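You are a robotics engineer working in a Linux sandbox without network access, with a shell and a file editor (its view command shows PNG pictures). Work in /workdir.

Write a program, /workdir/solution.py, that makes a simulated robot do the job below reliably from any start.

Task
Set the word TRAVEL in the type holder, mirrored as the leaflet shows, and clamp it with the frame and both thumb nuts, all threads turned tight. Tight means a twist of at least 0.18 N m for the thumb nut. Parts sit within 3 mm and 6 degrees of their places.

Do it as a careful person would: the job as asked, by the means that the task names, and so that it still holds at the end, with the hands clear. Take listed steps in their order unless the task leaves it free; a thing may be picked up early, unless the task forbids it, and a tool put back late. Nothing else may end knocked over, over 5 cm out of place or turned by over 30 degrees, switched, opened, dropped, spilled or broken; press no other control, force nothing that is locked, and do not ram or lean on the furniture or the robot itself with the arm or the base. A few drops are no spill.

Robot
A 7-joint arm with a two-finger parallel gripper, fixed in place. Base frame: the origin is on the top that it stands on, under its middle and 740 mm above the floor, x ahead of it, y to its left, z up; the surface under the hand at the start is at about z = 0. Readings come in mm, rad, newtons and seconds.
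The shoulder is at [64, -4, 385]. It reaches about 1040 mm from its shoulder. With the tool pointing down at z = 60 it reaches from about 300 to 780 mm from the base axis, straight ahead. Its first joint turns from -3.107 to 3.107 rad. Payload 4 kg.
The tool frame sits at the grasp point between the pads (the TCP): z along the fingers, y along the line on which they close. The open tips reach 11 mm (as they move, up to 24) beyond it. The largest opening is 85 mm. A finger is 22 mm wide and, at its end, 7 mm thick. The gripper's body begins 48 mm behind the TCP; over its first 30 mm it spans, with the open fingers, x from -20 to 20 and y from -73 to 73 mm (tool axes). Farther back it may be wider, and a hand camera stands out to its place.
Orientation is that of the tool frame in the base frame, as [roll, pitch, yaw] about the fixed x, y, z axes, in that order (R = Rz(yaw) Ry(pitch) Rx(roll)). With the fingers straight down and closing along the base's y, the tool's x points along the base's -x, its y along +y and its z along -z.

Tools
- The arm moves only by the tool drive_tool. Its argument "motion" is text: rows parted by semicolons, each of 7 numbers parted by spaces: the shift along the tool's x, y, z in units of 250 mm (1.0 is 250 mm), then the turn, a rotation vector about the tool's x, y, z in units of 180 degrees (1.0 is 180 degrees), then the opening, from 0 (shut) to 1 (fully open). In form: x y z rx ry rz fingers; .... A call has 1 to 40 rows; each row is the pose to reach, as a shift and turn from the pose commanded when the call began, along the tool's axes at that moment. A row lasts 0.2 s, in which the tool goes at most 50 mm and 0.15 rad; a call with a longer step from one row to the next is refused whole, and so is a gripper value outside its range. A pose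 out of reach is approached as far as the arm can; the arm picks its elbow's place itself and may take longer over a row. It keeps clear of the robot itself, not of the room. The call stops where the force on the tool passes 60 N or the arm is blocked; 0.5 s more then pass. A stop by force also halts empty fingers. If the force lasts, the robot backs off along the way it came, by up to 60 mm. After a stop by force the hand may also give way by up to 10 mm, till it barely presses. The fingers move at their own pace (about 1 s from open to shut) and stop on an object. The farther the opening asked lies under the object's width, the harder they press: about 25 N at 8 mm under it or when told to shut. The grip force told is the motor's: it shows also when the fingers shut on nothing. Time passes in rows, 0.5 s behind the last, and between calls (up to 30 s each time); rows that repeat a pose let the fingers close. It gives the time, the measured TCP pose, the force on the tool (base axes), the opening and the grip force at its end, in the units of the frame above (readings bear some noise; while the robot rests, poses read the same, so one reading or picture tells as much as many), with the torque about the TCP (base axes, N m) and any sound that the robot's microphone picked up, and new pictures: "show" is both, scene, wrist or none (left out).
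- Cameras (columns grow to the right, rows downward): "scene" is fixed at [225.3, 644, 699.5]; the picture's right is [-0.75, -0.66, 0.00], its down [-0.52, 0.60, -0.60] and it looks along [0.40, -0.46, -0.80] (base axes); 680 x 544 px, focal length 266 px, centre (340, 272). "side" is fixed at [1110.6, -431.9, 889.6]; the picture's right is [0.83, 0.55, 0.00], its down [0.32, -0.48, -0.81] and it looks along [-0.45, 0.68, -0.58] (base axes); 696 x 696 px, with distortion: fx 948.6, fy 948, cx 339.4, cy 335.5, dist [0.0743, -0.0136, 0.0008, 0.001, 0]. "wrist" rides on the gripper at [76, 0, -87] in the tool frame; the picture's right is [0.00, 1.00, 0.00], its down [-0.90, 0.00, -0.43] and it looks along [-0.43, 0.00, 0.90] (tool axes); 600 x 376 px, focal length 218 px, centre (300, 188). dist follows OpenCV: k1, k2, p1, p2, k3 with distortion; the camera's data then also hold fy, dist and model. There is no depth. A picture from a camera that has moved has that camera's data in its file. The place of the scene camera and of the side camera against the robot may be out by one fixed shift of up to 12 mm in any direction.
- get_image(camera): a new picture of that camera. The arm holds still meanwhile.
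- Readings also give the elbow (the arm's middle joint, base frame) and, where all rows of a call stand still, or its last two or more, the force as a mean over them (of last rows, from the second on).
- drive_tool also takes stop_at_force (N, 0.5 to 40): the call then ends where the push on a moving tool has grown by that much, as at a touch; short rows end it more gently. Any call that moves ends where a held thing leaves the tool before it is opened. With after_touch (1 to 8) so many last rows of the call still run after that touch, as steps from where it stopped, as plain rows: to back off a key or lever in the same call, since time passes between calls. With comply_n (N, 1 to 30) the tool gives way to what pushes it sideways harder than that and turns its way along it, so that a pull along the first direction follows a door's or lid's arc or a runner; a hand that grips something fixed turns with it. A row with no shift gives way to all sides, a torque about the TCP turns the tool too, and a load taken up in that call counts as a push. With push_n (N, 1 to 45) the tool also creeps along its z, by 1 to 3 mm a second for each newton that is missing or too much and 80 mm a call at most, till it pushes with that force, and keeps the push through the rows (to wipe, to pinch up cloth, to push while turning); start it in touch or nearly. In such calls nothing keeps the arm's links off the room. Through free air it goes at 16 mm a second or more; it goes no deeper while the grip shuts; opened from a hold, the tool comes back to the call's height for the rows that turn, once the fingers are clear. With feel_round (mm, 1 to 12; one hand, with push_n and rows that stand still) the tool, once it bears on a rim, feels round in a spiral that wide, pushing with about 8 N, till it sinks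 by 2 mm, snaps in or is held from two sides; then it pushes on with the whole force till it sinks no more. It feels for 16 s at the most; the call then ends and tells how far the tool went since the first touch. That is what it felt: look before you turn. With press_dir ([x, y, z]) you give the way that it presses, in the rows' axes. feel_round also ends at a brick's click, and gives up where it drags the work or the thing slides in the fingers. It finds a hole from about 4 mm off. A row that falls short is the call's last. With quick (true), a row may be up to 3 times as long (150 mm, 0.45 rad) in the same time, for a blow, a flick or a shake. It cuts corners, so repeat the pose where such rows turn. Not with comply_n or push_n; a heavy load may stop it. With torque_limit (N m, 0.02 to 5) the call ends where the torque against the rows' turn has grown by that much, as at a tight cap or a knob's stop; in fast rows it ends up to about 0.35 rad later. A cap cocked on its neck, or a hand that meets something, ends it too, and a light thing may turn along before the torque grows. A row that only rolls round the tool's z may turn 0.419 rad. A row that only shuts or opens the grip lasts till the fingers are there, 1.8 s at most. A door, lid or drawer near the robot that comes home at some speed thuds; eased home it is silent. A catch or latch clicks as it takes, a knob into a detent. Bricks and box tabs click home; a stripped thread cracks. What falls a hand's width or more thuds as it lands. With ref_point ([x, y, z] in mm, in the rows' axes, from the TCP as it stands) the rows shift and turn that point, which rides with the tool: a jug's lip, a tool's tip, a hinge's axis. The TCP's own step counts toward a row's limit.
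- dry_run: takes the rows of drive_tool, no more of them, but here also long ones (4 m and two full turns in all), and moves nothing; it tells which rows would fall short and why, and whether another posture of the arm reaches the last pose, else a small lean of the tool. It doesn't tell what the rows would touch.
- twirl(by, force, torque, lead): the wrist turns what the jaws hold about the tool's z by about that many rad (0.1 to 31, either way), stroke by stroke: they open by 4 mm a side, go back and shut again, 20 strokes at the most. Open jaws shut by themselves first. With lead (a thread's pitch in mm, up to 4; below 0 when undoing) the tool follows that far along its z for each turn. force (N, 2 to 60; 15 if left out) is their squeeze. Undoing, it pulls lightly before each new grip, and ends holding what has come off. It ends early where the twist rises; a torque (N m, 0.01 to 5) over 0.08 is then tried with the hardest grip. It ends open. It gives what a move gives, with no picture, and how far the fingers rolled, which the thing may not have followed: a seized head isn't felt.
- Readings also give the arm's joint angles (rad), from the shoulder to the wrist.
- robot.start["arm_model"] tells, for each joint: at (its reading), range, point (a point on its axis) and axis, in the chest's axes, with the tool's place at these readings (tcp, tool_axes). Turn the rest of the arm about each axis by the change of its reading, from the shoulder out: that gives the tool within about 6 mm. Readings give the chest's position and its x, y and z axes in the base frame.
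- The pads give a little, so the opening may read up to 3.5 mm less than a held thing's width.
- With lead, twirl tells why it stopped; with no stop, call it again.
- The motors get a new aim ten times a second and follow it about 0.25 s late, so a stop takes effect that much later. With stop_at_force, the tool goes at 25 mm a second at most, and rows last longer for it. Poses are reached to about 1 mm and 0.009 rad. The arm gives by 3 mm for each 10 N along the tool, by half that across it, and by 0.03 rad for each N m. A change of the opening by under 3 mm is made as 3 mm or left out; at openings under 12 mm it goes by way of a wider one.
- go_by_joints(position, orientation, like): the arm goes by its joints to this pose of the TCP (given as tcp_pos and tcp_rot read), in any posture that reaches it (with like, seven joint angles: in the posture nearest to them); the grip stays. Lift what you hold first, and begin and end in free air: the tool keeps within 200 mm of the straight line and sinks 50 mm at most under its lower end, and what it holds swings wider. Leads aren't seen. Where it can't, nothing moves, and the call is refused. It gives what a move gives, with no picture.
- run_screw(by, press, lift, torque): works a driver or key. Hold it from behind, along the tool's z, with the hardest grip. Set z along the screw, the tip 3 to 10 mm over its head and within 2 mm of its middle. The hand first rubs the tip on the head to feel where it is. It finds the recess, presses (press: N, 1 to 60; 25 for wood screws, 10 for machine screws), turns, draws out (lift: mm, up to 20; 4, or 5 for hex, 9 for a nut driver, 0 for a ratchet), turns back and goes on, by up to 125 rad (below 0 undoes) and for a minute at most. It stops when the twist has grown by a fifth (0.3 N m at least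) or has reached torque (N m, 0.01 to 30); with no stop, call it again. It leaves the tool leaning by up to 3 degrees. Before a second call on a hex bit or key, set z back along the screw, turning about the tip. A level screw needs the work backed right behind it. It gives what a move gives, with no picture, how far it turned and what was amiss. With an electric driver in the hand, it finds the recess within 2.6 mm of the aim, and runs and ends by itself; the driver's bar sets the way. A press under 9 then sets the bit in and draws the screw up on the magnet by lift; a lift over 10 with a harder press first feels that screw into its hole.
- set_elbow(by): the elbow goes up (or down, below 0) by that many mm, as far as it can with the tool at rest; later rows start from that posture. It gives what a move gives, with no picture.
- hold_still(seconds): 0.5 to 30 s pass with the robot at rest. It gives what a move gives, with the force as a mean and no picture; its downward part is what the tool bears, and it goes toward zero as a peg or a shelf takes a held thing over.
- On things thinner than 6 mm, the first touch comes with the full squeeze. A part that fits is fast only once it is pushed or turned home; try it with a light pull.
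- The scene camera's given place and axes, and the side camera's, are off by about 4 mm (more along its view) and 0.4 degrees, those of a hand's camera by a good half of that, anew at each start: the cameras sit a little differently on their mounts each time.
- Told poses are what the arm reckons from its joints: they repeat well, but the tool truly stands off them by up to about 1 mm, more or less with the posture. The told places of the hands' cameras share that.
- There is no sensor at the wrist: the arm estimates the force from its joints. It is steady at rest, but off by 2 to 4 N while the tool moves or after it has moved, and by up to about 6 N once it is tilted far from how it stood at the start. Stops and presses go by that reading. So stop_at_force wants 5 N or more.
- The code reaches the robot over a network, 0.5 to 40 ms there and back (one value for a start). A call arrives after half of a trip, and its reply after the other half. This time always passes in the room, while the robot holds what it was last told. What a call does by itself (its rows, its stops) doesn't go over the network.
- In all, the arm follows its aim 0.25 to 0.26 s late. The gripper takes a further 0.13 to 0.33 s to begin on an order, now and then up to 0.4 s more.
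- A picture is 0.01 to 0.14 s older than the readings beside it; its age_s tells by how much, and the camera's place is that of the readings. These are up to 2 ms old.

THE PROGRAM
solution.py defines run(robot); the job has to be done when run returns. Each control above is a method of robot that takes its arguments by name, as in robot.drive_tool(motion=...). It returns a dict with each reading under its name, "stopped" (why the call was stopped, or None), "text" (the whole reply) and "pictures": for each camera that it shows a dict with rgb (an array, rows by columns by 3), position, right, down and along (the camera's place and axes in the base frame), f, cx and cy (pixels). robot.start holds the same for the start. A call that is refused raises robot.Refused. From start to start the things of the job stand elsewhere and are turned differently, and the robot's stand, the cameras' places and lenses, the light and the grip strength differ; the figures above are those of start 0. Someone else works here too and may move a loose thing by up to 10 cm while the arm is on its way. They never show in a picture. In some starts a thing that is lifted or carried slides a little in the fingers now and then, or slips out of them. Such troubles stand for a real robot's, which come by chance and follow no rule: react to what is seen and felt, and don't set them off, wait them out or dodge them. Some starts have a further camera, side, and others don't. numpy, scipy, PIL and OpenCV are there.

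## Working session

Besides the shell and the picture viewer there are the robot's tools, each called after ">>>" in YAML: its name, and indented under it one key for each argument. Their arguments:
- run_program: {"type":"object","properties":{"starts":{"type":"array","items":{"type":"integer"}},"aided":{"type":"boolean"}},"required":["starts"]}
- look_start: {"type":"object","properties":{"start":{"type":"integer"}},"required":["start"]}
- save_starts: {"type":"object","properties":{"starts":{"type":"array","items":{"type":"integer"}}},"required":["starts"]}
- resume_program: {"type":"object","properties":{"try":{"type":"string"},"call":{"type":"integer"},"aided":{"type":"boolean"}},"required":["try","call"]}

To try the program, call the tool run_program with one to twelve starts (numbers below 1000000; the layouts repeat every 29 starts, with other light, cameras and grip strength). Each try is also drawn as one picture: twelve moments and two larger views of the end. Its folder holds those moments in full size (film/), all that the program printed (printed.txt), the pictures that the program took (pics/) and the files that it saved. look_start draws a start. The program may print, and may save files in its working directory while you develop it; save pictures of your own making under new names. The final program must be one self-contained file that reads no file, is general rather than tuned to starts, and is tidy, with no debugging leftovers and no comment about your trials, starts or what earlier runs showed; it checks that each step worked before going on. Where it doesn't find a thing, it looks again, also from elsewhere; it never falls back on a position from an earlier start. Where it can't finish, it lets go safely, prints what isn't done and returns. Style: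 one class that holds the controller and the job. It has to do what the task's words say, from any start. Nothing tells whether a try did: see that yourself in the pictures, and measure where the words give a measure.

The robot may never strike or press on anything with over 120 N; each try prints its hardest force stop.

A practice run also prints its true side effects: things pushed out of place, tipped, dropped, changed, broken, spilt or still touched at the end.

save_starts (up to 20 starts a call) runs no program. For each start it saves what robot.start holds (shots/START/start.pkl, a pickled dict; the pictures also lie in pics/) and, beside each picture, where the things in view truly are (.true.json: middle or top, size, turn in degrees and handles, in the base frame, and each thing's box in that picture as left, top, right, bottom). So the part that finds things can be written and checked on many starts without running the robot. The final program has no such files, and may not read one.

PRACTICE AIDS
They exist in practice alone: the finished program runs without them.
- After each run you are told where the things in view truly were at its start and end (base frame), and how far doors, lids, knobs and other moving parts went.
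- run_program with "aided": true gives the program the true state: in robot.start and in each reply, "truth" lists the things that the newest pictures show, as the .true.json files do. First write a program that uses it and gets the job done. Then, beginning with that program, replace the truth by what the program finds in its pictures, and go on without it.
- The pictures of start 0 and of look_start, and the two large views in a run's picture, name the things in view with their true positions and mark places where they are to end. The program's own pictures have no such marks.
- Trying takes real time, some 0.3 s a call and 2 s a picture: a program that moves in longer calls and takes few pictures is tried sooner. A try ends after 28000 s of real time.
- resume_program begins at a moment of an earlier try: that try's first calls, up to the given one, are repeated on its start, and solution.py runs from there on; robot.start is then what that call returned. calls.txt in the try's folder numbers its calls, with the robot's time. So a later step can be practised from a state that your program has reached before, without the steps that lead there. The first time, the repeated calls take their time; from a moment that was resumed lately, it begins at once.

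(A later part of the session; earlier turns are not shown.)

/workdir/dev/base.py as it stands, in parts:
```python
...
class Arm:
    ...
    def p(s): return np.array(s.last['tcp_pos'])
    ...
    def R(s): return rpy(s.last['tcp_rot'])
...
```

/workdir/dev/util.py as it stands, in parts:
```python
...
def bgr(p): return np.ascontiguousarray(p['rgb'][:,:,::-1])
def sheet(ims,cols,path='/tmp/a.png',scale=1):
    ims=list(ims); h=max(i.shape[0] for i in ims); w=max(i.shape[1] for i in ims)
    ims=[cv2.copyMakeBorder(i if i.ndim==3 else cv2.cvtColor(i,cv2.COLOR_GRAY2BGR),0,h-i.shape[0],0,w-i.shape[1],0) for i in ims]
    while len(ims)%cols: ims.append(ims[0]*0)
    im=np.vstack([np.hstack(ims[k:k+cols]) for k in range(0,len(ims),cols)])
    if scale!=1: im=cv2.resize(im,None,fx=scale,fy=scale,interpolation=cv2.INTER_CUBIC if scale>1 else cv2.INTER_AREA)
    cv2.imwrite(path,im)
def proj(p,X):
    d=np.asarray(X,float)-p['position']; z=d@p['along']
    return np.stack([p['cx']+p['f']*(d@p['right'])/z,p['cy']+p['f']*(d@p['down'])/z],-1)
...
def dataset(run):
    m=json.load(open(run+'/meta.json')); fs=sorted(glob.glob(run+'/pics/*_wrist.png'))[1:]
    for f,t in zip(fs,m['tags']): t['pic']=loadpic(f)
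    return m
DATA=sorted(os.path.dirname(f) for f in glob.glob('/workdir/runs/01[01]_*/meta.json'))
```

View /tmp/a.png

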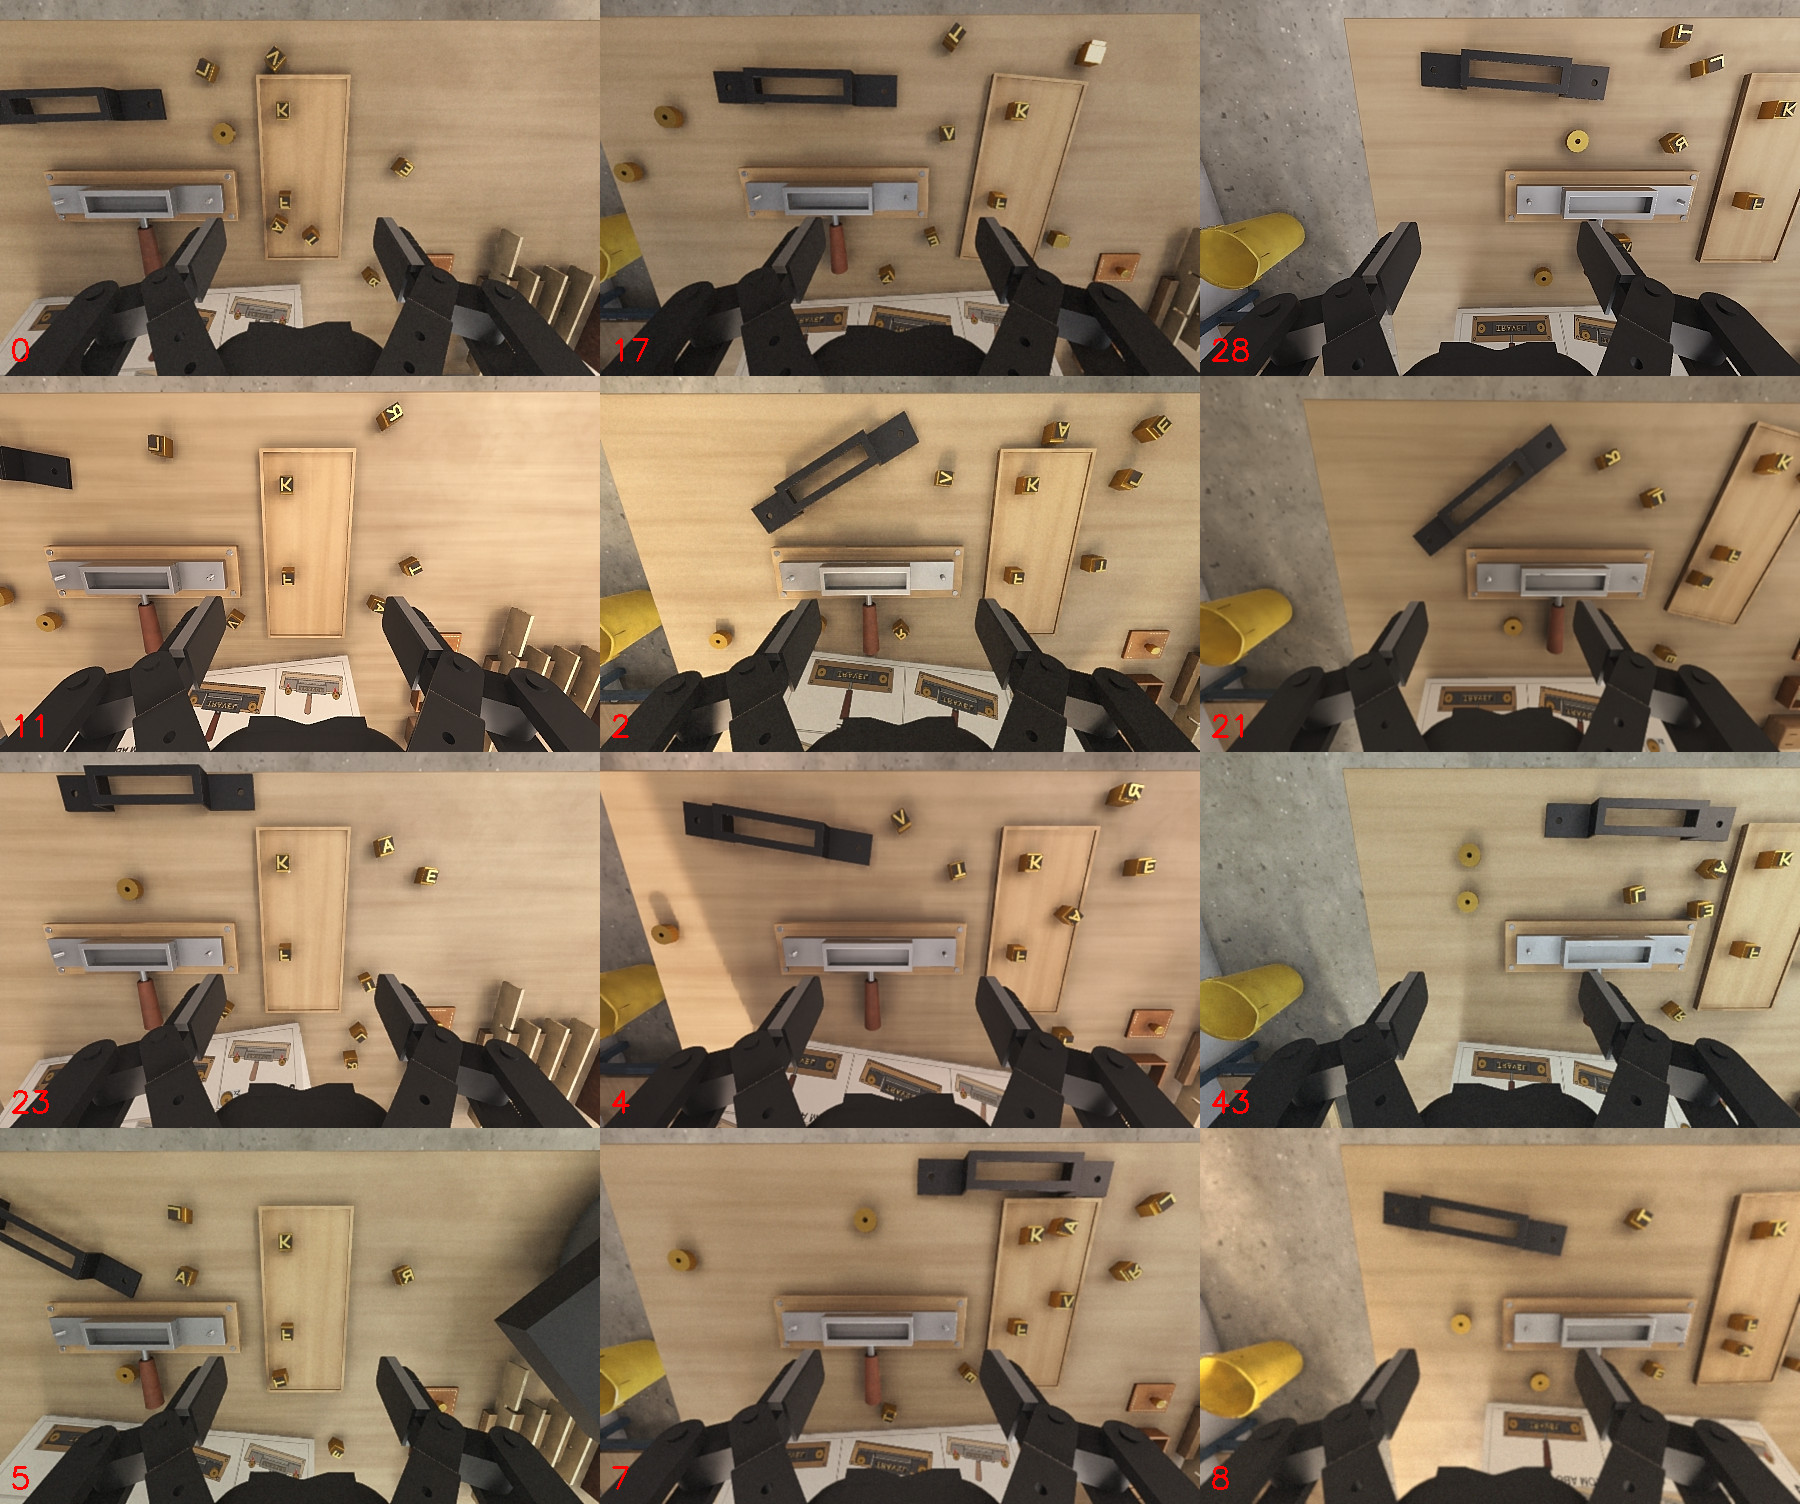

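```bash
cd /workdir; python - <<'E'
import sys; sys.path.insert(0,'dev')
from util import *
for r in DATA:
    m=dataset(r); p=[t for t in m['tags'] if t['tag']=='survey'][2]['pic']; H=m['H']; a=np.radians(H[2]); R=np.array([[np.cos(a),-np.sin(a),0],[np.sin(a),np.cos(a),0],[0,0,1]]); o=np.array([H[0],H[1],0])
    im=cv2.blur(p['rgb'].astype(np.float32),(3,3))+4
    def col(X=None,uv=None):
        if uv is None: uv=proj(p,o+R@np.array(X,float))
        c=im[int(np.clip(uv[1],0,375)),int(np.clip(uv[0],0,599))]; return '%5.2f %5.2f %3d'%(np.log(c[0]/c[1]),np.log(c[1]/c[2]),c[1])
    print(r.split('start')[1].rjust(2),'tab',col([20,-50,0]),'|tab2',col([-60,50,0]),'|flo',col(uv=(300,5)),'|met',col([75,0,24]),'|han',col([0,70,30]),'|pla',col([0,-28,12]),'|fin',col(uv=(300,360)))
ims=[]
for r in DATA:
    m=dataset(r); c=[t for t in m['tags'] if t['tag']=='close' and 'frame' not in t['info']['name']][::2]
    row=[]
    for t in c[:11]:
        uv=proj(t['pic'],t['info']['centre']).astype(int); row.append(cv2.getRectSubPix(bgr(t['pic']),(64,64),(float(uv[0]),float(uv[1]))))
    ims+=row+[row[0]*0]*(11-len(row))
sheet(ims,11,scale=2)
E
```

```text
 0 tab  0.21  0.27  98 |tab2  0.19  0.30 122 |flo  0.07  0.11 137 |met  0.04  0.02 140 |han  0.49  0.23  68 |pla  0.28  0.36  86 |fin  0.07  0.08  41
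17 tab  0.21  0.26 100 |tab2  0.18  0.26 116 |flo  0.07  0.09 130 |met  0.03 -0.01  99 |han  0.18  0.29 112 |pla  0.28  0.37  89 |fin  0.10  0.06  33
28 tab  0.21  0.26  98 |tab2  0.17  0.25 114 |flo  0.06  0.06 158 |met  0.05  0.01 125 |han  0.51  0.24  67 |pla  0.26  0.33 101 |fin  0.09  0.05  34
11 tab  0.25  0.29 121 |tab2  0.20  0.28 150 |flo  0.11  0.13 151 |met  0.08  0.04 161 |han  0.55  0.29  75 |pla  0.31  0.35 111 |fin  0.14  0.08  44
 2 tab  0.21  0.27 112 |tab2  0.19  0.27 130 |flo  0.08  0.13 136 |met  0.10  0.10 159 |han  0.47  0.28  79 |pla  0.26  0.34 102 |fin  0.08  0.14  40
21 tab  0.23  0.32 103 |tab2  0.23  0.31 106 |flo  0.11  0.15 131 |met  0.09  0.08  71 |han  0.24  0.32  93 |pla  0.29  0.38  96 |fin  0.09  0.12  41
23 tab  0.20  0.26 118 |tab2  0.17  0.25 148 |flo  0.08  0.08 147 |met  0.05  0.02 148 |han  0.49  0.25  81 |pla  0.25  0.33 120 |fin  0.11  0.04  39
 4 tab  0.24  0.24 102 |tab2  0.22  0.25 124 |flo  0.12  0.10 131 |met  0.09  0.02 135 |han  0.50  0.22  67 |pla  0.31  0.30  96 |fin  0.13  0.05  39
43 tab  0.15  0.25 119 |tab2  0.10  0.22 160 |flo  0.01  0.09 151 |met -0.02  0.02 162 |han  0.43  0.22  82 |pla  0.21  0.30 105 |fin -0.01  0.04  43
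 5 tab -0.01  0.03  48 |tab2  0.12  0.25 140 |flo  0.03  0.11 150 |met  0.00  0.03 139 |han  0.45  0.28  70 |pla  0.21  0.34 113 |fin  0.05  0.12  40
 7 tab  0.24  0.29  98 |tab2  0.21  0.28 112 |flo  0.09  0.09 155 |met  0.06  0.03 137 |han  0.52  0.26  70 |pla  0.29  0.35  84 |fin  0.10  0.06  43
 8 tab  0.24  0.31 105 |tab2  0.21  0.29 127 |flo  0.09  0.15 151 |met  0.07  0.09 143 |han  0.50  0.29  74 |pla  0.30  0.38  95 |fin  0.11  0.08  44
```

View /tmp/a.png

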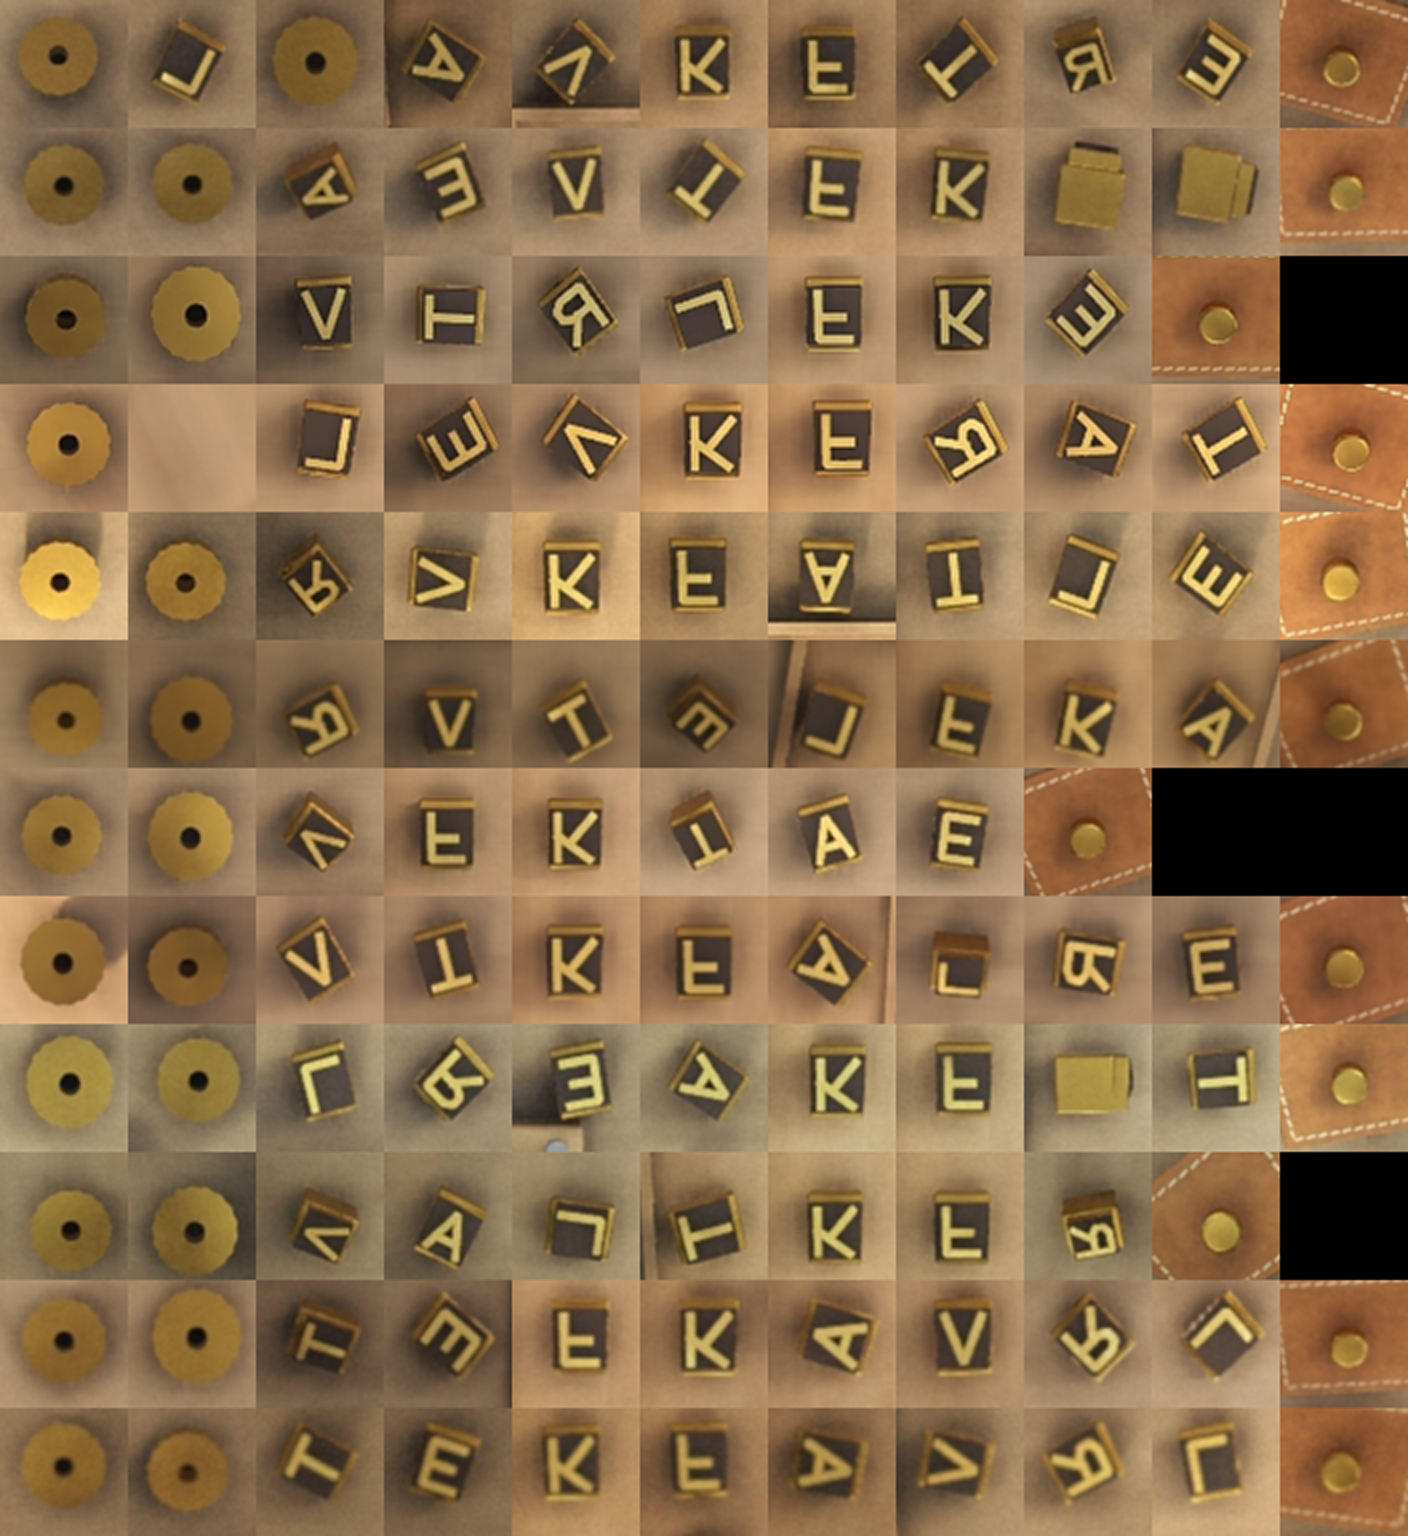

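```bash
cd /workdir && ls -la . dev && cat dev/base.py && cat dev/util.py
```

```text
.:
total 40
drwxr-xr-x  7 agent agent 4096 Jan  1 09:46 .
drwxr-xr-x 22 root  root  4096 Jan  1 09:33 ..
drwxr-xr-x  2 agent agent 4096 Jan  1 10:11 dev
drwxr-xr-x  2 agent agent 4096 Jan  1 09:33 pics
drwxr-xr-x 21 agent agent 4096 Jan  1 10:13 runs
drwxr-xr-x 31 agent agent 4096 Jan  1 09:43 shots
-rw-r--r--  1 agent agent 5159 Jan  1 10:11 solution.py
drwxr-xr-x  3 agent agent 4096 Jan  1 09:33 start0

dev:
total 48
drwxr-xr-x 2 agent agent 4096 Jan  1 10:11 .
drwxr-xr-x 7 agent agent 4096 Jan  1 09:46 ..
-rw-r--r-- 1 agent agent 1871 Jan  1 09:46 base.py
-rw-r--r-- 1 agent agent 1270 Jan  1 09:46 e1.py
-rw-r--r-- 1 agent agent 1295 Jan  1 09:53 e2.py
-rw-r--r-- 1 agent agent 1181 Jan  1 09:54 e3.py
-rw-r--r-- 1 agent agent 1786 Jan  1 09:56 e4.py
-rw-r--r-- 1 agent agent  879 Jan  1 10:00 e5.py
-rw-r--r-- 1 agent agent 3288 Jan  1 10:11 e6.py
-rw-r--r-- 1 agent agent 5110 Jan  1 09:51 fitdims.py
-rw-r--r-- 1 agent agent 1711 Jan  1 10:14 util.py
import pickle, time
import numpy as np
from scipy.spatial.transform import Rotation as Rot

def rpy(r): return Rot.from_euler('xyz', r).as_matrix()
def down(yaw, lean=0.0):
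    """tool x points along yaw (deg); lean>0 tips fingers toward tool -x"""
    a=np.radians(yaw); c,s=np.cos(a),np.sin(a)
    R=np.array([[c,s,0],[s,-c,0],[0,0,-1.]])
    return R@Rot.from_rotvec([0,-np.radians(lean),0]).as_matrix()

class Arm:
    def __init__(s, robot):
        s.r=robot; s.last=robot.start; s.grip=min(1,s.last['gripper_width']/85); s.n=0; s.log=[]
    @property
    def p(s): return np.array(s.last['tcp_pos'])
    @property
    def R(s): return rpy(s.last['tcp_rot'])
    @property
    def q(s): return np.array(s.last['joint angles'])
    def say(s,tag=''):
        l=s.last; print(tag,'t',l['t'],l['tcp_pos'],l['tcp_rot'],'F',l['wrist_force'],'M',l['moment'],'w',l['gripper_width'],l['gripper_force'],'q',l['joint angles'],'stop',l['stopped'])
    def rows(s,rows,**kw):
        txt='; '.join(' '.join(f'{v:.5f}' for v in r) for r in rows)
        s.last=s.r.drive_tool(motion=txt,**kw); return s.last
    def go(s,p,R=None,w=None,step=40,ang=0.13,hold=1,turn=None,**kw):
        if R is None: R=s.R
        if w is not None: s.grip=min(1,w/85)
        R0=s.R; d=R0.T@(np.array(p,float)-s.p); rv=Rot.from_matrix(R0.T@R).as_rotvec()
        n=int(max(1,np.ceil(np.linalg.norm(d)/step),np.ceil(np.linalg.norm(rv)/ang)))
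        rows=[[*(d*k/n/250),*(rv*k/n/np.pi),s.grip] for k in range(1,n+1)]
        rows+= [rows[-1]]*hold
        return s.rows(rows,**kw)
    def snap(s,tag,cams=('wrist',)):
        for c in cams:
            r=s.r.get_image(camera=c); print(list(r)) if not s.log else 0; r={**s.last,**r}; r['tag']=tag; s.log.append(r)
        s.say(tag)
    def save(s,name='log.pkl'):
        pickle.dump([{k:v for k,v in r.items()} for r in s.log],open(name,'wb'))
import pickle,cv2,numpy as np
def load(path): return pickle.load(open(path,'rb'))
def bgr(p): return np.ascontiguousarray(p['rgb'][:,:,::-1])
def sheet(ims,cols,path='/tmp/a.png',scale=1):
    ims=list(ims); h=max(i.shape[0] for i in ims); w=max(i.shape[1] for i in ims)
    ims=[cv2.copyMakeBorder(i if i.ndim==3 else cv2.cvtColor(i,cv2.COLOR_GRAY2BGR),0,h-i.shape[0],0,w-i.shape[1],0) for i in ims]
    while len(ims)%cols: ims.append(ims[0]*0)
    im=np.vstack([np.hstack(ims[k:k+cols]) for k in range(0,len(ims),cols)])
    if scale!=1: im=cv2.resize(im,None,fx=scale,fy=scale,interpolation=cv2.INTER_CUBIC if scale>1 else cv2.INTER_AREA)
    cv2.imwrite(path,im)
def proj(p,X):
    d=np.asarray(X,float)-p['position']; z=d@p['along']
    return np.stack([p['cx']+p['f']*(d@p['right'])/z,p['cy']+p['f']*(d@p['down'])/z],-1)
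def ortho(p,c,yaw,z,w,h,res):
    a=np.radians(yaw); ex=np.array([np.cos(a),np.sin(a),0]); ey=np.array([-np.sin(a),np.cos(a),0])
    xs=(np.arange(int(w/res))+.5)*res-w/2; ys=h/2-(np.arange(int(h/res))+.5)*res
    X=np.array([c[0],c[1],z])+xs[None,:,None]*ex+ys[:,None,None]*ey
    uv=proj(p,X).astype(np.float32)
    return cv2.remap(bgr(p),uv[...,0]-.5,uv[...,1]-.5,cv2.INTER_CUBIC)
import glob,json,os
def loadpic(png):
    d=json.load(open(png[:-4]+'.json')); d={k:(np.array(v) if isinstance(v,list) else v) for k,v in d.items()}
    d['rgb']=np.ascontiguousarray(cv2.imread(png)[:,:,::-1]); d['file']=png; return d
def dataset(run):
    m=json.load(open(run+'/meta.json')); fs=sorted(glob.glob(run+'/pics/*_wrist.png'))[1:]
    for f,t in zip(fs,m['tags']): t['pic']=loadpic(f)
    return m
DATA=sorted(os.path.dirname(f) for f in glob.glob('/workdir/runs/01[01]_*/meta.json'))
```

```bash
cd /workdir && cat dev/e6.py && cat dev/fitdims.py
```

```text
import json
def wrap(a): return (a+180)%360-180
def run(robot):
    a=Arm(robot); T={}; tags=[]
    def upd(r):
        t=r['truth']; t=t['things'] if isinstance(t,dict) else t
        for x in t: T[(x['name'],tuple(np.round(np.array(x['centre'][:2])/25))) if 'nut' in x['name'] or 'divider' in x['name'] else x['name']]=x
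    def snap(tag,info=None):
        r=robot.get_image(camera='wrist'); upd(r); p=r['pictures']['wrist']
        tags.append(dict(tag=tag,info=info,tcp=a.last['tcp_pos'],rot=a.last['tcp_rot'],q=a.last['joint angles']))
    upd(robot.start)
    az=lambda p:np.degrees(np.arctan2(p[1],p[0]-60))
    def goto(p,yaw,lean=0):
        p=np.array(p,float); p0=a.p; R0=a.R
        y0=np.degrees(np.arctan2(-0+R0[0,1],-R0[1,1])); l0=np.degrees(np.arcsin(R0[2,0]))
        s0=wrap(y0-az(p0))
        if abs(s0)>100 and s0*a.q[6]<0: s0-=360*np.sign(s0)
        s1=wrap(yaw-az(p)); d=az(p)+s1-az(p0)-s0
        n=int(np.ceil(abs(d)/150)) or 1
        for k in range(1,n+1): a.go(p0+(p-p0)*k/n,down(y0+d*k/n,-(l0+(lean-l0)*k/n)),step=45,hold=1)
    def cam_at(c,yaw,lean=0):
        R=down(yaw,-lean); p=np.array(c,float)-R@[75.5,0,-87.4]
        for k in range(40):
            W=p-309.5*R[:,2]-[60,0,385]; d=np.linalg.norm(W)
            if d>715: p[:2]-=8*W[:2]/np.linalg.norm(W[:2])
            elif d<265 or np.linalg.norm(W[:2])<200: p[:2]+=8*W[:2]/np.linalg.norm(W[:2])
        goto(p,yaw,lean)
    a0=az(a.p); a.go([*a.p[:2],340])
    for d in (0,-45 if a0>0 else 45):
        t=np.radians(a0+d); goto([60+500*np.cos(t),500*np.sin(t),330],a0+d,12); snap('overview')
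    b=T['type board']
    best=None
    for yaw in (0,45,90):
        if abs(b['yaw']-yaw)<22: hy=yaw
    u=np.array([np.cos(np.radians(hy)),np.sin(np.radians(hy)),0]); v=np.array([-u[1],u[0],0]); Z=np.array([0,0,1.])
    c=np.array(b['centre'])*[1,1,0]
    cands={90:[(455,500),(455,400)],45:[(569.2,-73.6),(604.5,-38.2),(639.9,-2.9),(533.8,-108.9),(675.2,32.5),(392.4,527.5)],0:[(450,-455)]}[hy]
    H=min((np.array([*x,0.]) for x in cands),key=lambda h:np.linalg.norm(h-215*u-25*v-c))
    cam_at(H-40*v+420*Z,hy-90,0); snap('leaflet')
    cam_at(H-200*u-40*v+420*Z,hy-90,0); snap('leaflet')
    for x in (-380,-210,-40,130):
        cam_at(H+x*u-90*v+290*Z,hy-90,10); snap('survey')
    for dy in (0,-90,-180):
        R=down(hy+dy); goto(H+110*Z-R[:,0]*25,hy+dy); snap('calib')
    lf=T['leaflet']; ln=np.array([np.sin(np.radians(lf['yaw'])),-np.cos(np.radians(lf['yaw'])),0])
    things=[t for t in T.values() if any(k in t['name'] for k in('sort','nut','frame','knob'))]
    things.sort(key=lambda t:-np.array(t['centre'])@u)
    for t in things:
        c=np.array(t['centre'])*[1,1,0]; r=np.hypot(c[0]-60,c[1]); d=(c-lf['centre'])@ln-96; s=(c-lf['centre'])@u
        if d<0 and s>-300: continue
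        if 'knob' in t['name'] and r<260: continue
        yaw,lean=(az(c),min(30,(r-700)/6)) if r>720 else ((hy-90,0) if r>330 else (az(c),0))
        z=230 if 'frame' in t['name'] else 155; ex=down(yaw)[:,0]
        if abs(s+210)<150 and d<90: a.go([*a.p[:2],max(a.p[2],80)]); goto(c+ln*120+Z*80,yaw,0)
        for k in (15,65):
            cam_at(c+ex*(k+(30 if d<70 else 0))+z*Z,yaw,lean); snap('close',t)
    json.dump(dict(tags=tags,things=list(T.values()),H=[*H[:2],hy]),open('meta.json','w'))
import sys; sys.path.insert(0,'dev')
from util import *
from scipy.spatial.transform import Rotation as Rot
from scipy.optimize import least_squares
from scipy.ndimage import map_coordinates
def rect(a,b,z,cx=0,cy=0):
    c=np.array([[cx-a,cy-b,z],[cx+a,cy-b,z],[cx+a,cy+b,z],[cx-a,cy+b,z]],float)
    return [(c[i],c[(i+1)%4]) for i in range(4)]
def circ(x,y,z,r,n=12):
    a=np.arange(n+1)*2*np.pi/n; r=r/np.cos(np.pi/n)
    c=np.stack([x+r*np.cos(a),y+r*np.sin(a),z+0*a],1); return [(c[i],c[i+1]) for i in range(n)]
def cam(p,he):
    R=np.stack([p['right'],p['down'],p['along']],1)
    return p['position']+R@he[:3], R@Rot.from_rotvec(he[3:6]/1000).as_matrix(), p['f']*(1+he[6]/1000)
def pr(c,X):
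    d=(X-c[0])@c[1]; return np.array([300,188])+c[2]*d[:,:2]/d[:,2:]
def blocked(o,X,boxes):
    bad=np.zeros(len(X),bool); d=o-X
    for lo,hi in boxes:
        lo=np.array(lo)+.4; hi=np.array(hi)-.4
        with np.errstate(all='ignore'):
            t1=(lo-X)/d; t2=(hi-X)/d
        a=np.minimum(t1,t2).max(1); b=np.maximum(t1,t2).min(1)
        bad|=(a<b)&(b>0)&(a<1)
    return bad
def fit(views,model,P,free,ranges=(6,4,3,2,2,2),perview=0,fing=True,thr=4):
    names=list(P); 
    segs=model(P)[0]; ns=[max(1,int(np.linalg.norm(b-a)/2.5)) for a,b in segs]
    idx=np.concatenate([[i]*n for i,n in enumerate(ns)]); ts=np.concatenate([(np.arange(n)+.5)/n for n in ns])[:,None]
    def pts(P):
        S=np.array(model(P)[0]); X=S[idx,0]*(1-ts)+S[idx,1]*ts; T=S[idx,1]-S[idx,0]; T/=np.linalg.norm(T,axis=1)[:,None]
        R=Rot.from_euler('ZYX',[P['yaw'],P.get('pitch',0),P.get('roll',0)],degrees=True).as_matrix(); o=np.array([P['x'],P['y'],P.get('z',0)])
        return X,X@R.T+o,T@R.T,R,o
    he=lambda P:np.array([P[f'he{i}'] for i in range(7)])
    off=np.zeros((len(views),3))
    def camv(P,k,off):
        c=cam(views[k],he(P)); return (c[0]+off[k],c[1],c[2])
    for rg in ranges:
        obs=[]; Xl,X,T,R,o=pts(P)
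        for k,p in enumerate(views):
            c=camv(P,k,off); uv=pr(c,X); t=pr(c,X+T*.1)-uv; t/=np.linalg.norm(t,axis=1)[:,None]; n=t[:,::-1]*[1,-1]
            ok=~blocked((c[0]-o)@R,Xl,model(P)[1])&(uv[:,0]>8)&(uv[:,0]<592)&(uv[:,1]>8)&(uv[:,1]<368)&((X-c[0])@c[1][:,2]>20)
            if fing: ok&=~((uv[:,1]>215)&(abs(uv[:,0]-300)>72))&(uv[:,1]<330)
            s=np.arange(-rg-1,rg+1.01,.25); im=p['rgb'].astype(np.float32)
            G=uv[:,None,None]+n[:,None,None]*s[None,:,None,None]+t[:,None,None]*np.array([-1,0,1])[None,None,:,None]-.5
            V=np.stack([map_coordinates(im[...,ch],[G[...,1],G[...,0]],order=1,mode='nearest').mean(2) for ch in range(3)],-1)
            g=np.linalg.norm(V[:,6:]-V[:,:-6],axis=2); ss=s[3:-3]
            j=np.argmax(g*np.exp(-(ss/rg)**2*.5),1).clip(2,len(ss)-3); ar=np.arange(len(j))
            a,b,cc=g[ar,j-2],g[ar,j],g[ar,j+2]; e=ss[j]+.5*np.clip(.5*(a-cc)/np.minimum(a-2*b+cc,-1e-6),-1,1)
            ok&=(b>thr*3)&(abs(e)<rg-.3)
            obs.append((ok,(uv+n*e[:,None])[ok],n[ok]))
        def res(x):
            Q={**P,**dict(zip(free,x))}; X=pts(Q)[1]; of=x[len(free):].reshape(-1,3) if perview else off
            r=[((pr(camv(Q,k,of),X[ok])-m)*n).sum(1) for k,(ok,m,n) in enumerate(obs)]
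            return np.concatenate(r+([of.ravel()*.3] if perview else []))
        x0=np.array([P[f] for f in free]+(list(off.ravel()) if perview else []),float)
        r=least_squares(res,x0,loss='cauchy',f_scale=.15*rg,max_nfev=12)
        P={**P,**dict(zip(free,r.x))}
        if perview: off=r.x[len(free):].reshape(-1,3)
    print('med res',np.median(abs(r.fun)),len(r.fun)); print({k:round(float(v),2) for k,v in P.items()})
    if perview: print(np.round(off,2).T)
    ims=[]
    for k,p in enumerate(views):
        im=cv2.resize(bgr(p),None,fx=3,fy=3,interpolation=cv2.INTER_CUBIC); uv=pr(camv(P,k,off),pts(P)[1])[obs[k][0]]
        for q in uv: cv2.circle(im,tuple(int(v) for v in q*3),1,(0,255,0),-1)
        ims.append(im)
    return P,ims
def holder(P):
    s=rect(P['ba'],P['bb'],P['bz'])+rect(P['sa'],P['sb'],P['sz'])+rect(P['ka'],P['kb'],P['kz'])+rect(P['fa'],P['fb'],P['fz'])
    for i in (-1,1):
        s+=circ(i*P['tx'],0,P['tz'],P['tr'],8)
        for j in (-1,1): s+=circ(i*P['cx'],j*P['cy'],P['cz'],P['cr'])
    ka,kb,kz,sa,sb=P['ka'],P['kb'],P['kz'],P['sa'],P['sb']
    boxes=[([-P['ba'],-P['bb'],0],[P['ba'],P['bb'],P['bz']]),([-ka,sb,0],[ka,kb,kz]),([-ka,-kb,0],[ka,-sb,kz]),([sa,-kb,0],[ka,kb,kz]),([-ka,-kb,0],[-sa,kb,kz])]
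    return s,boxes
if __name__=='__main__':
    L=load('runs/005_start1/log.pkl'); V=[L[i]['pictures']['wrist'] for i in range(2,22)]
    P=dict(x=571.2,y=-74.6,yaw=45,ba=111,bb=19,bz=23,sa=50.7,sb=10.8,sz=41,ka=55.5,kb=18,kz=41,fa=50,fb=10.5,fz=30,tx=98,tz=34,tr=2.3,cx=118.5,cy=29.3,cz=13,cr=3.5,**{f'he{i}':0 for i in range(7)})
    P,ims=fit(V,holder,P,['x','y','yaw']+[f'he{i}' for i in range(6)],(5,4,3))
    P,ims=fit(V,holder,P,[k for k in P if k not in('he6',)],(3,3,2,2,2))
    P,ims=fit(V,holder,P,[k for k in P],(2,1.5))
    P,ims=fit(V,holder,P,[k for k in P],(1.5,),perview=1)
    sheet([ims[5][230:600,380:1600],ims[13][230:600,0:1220]],1,'/tmp/a.png',1.4)
```

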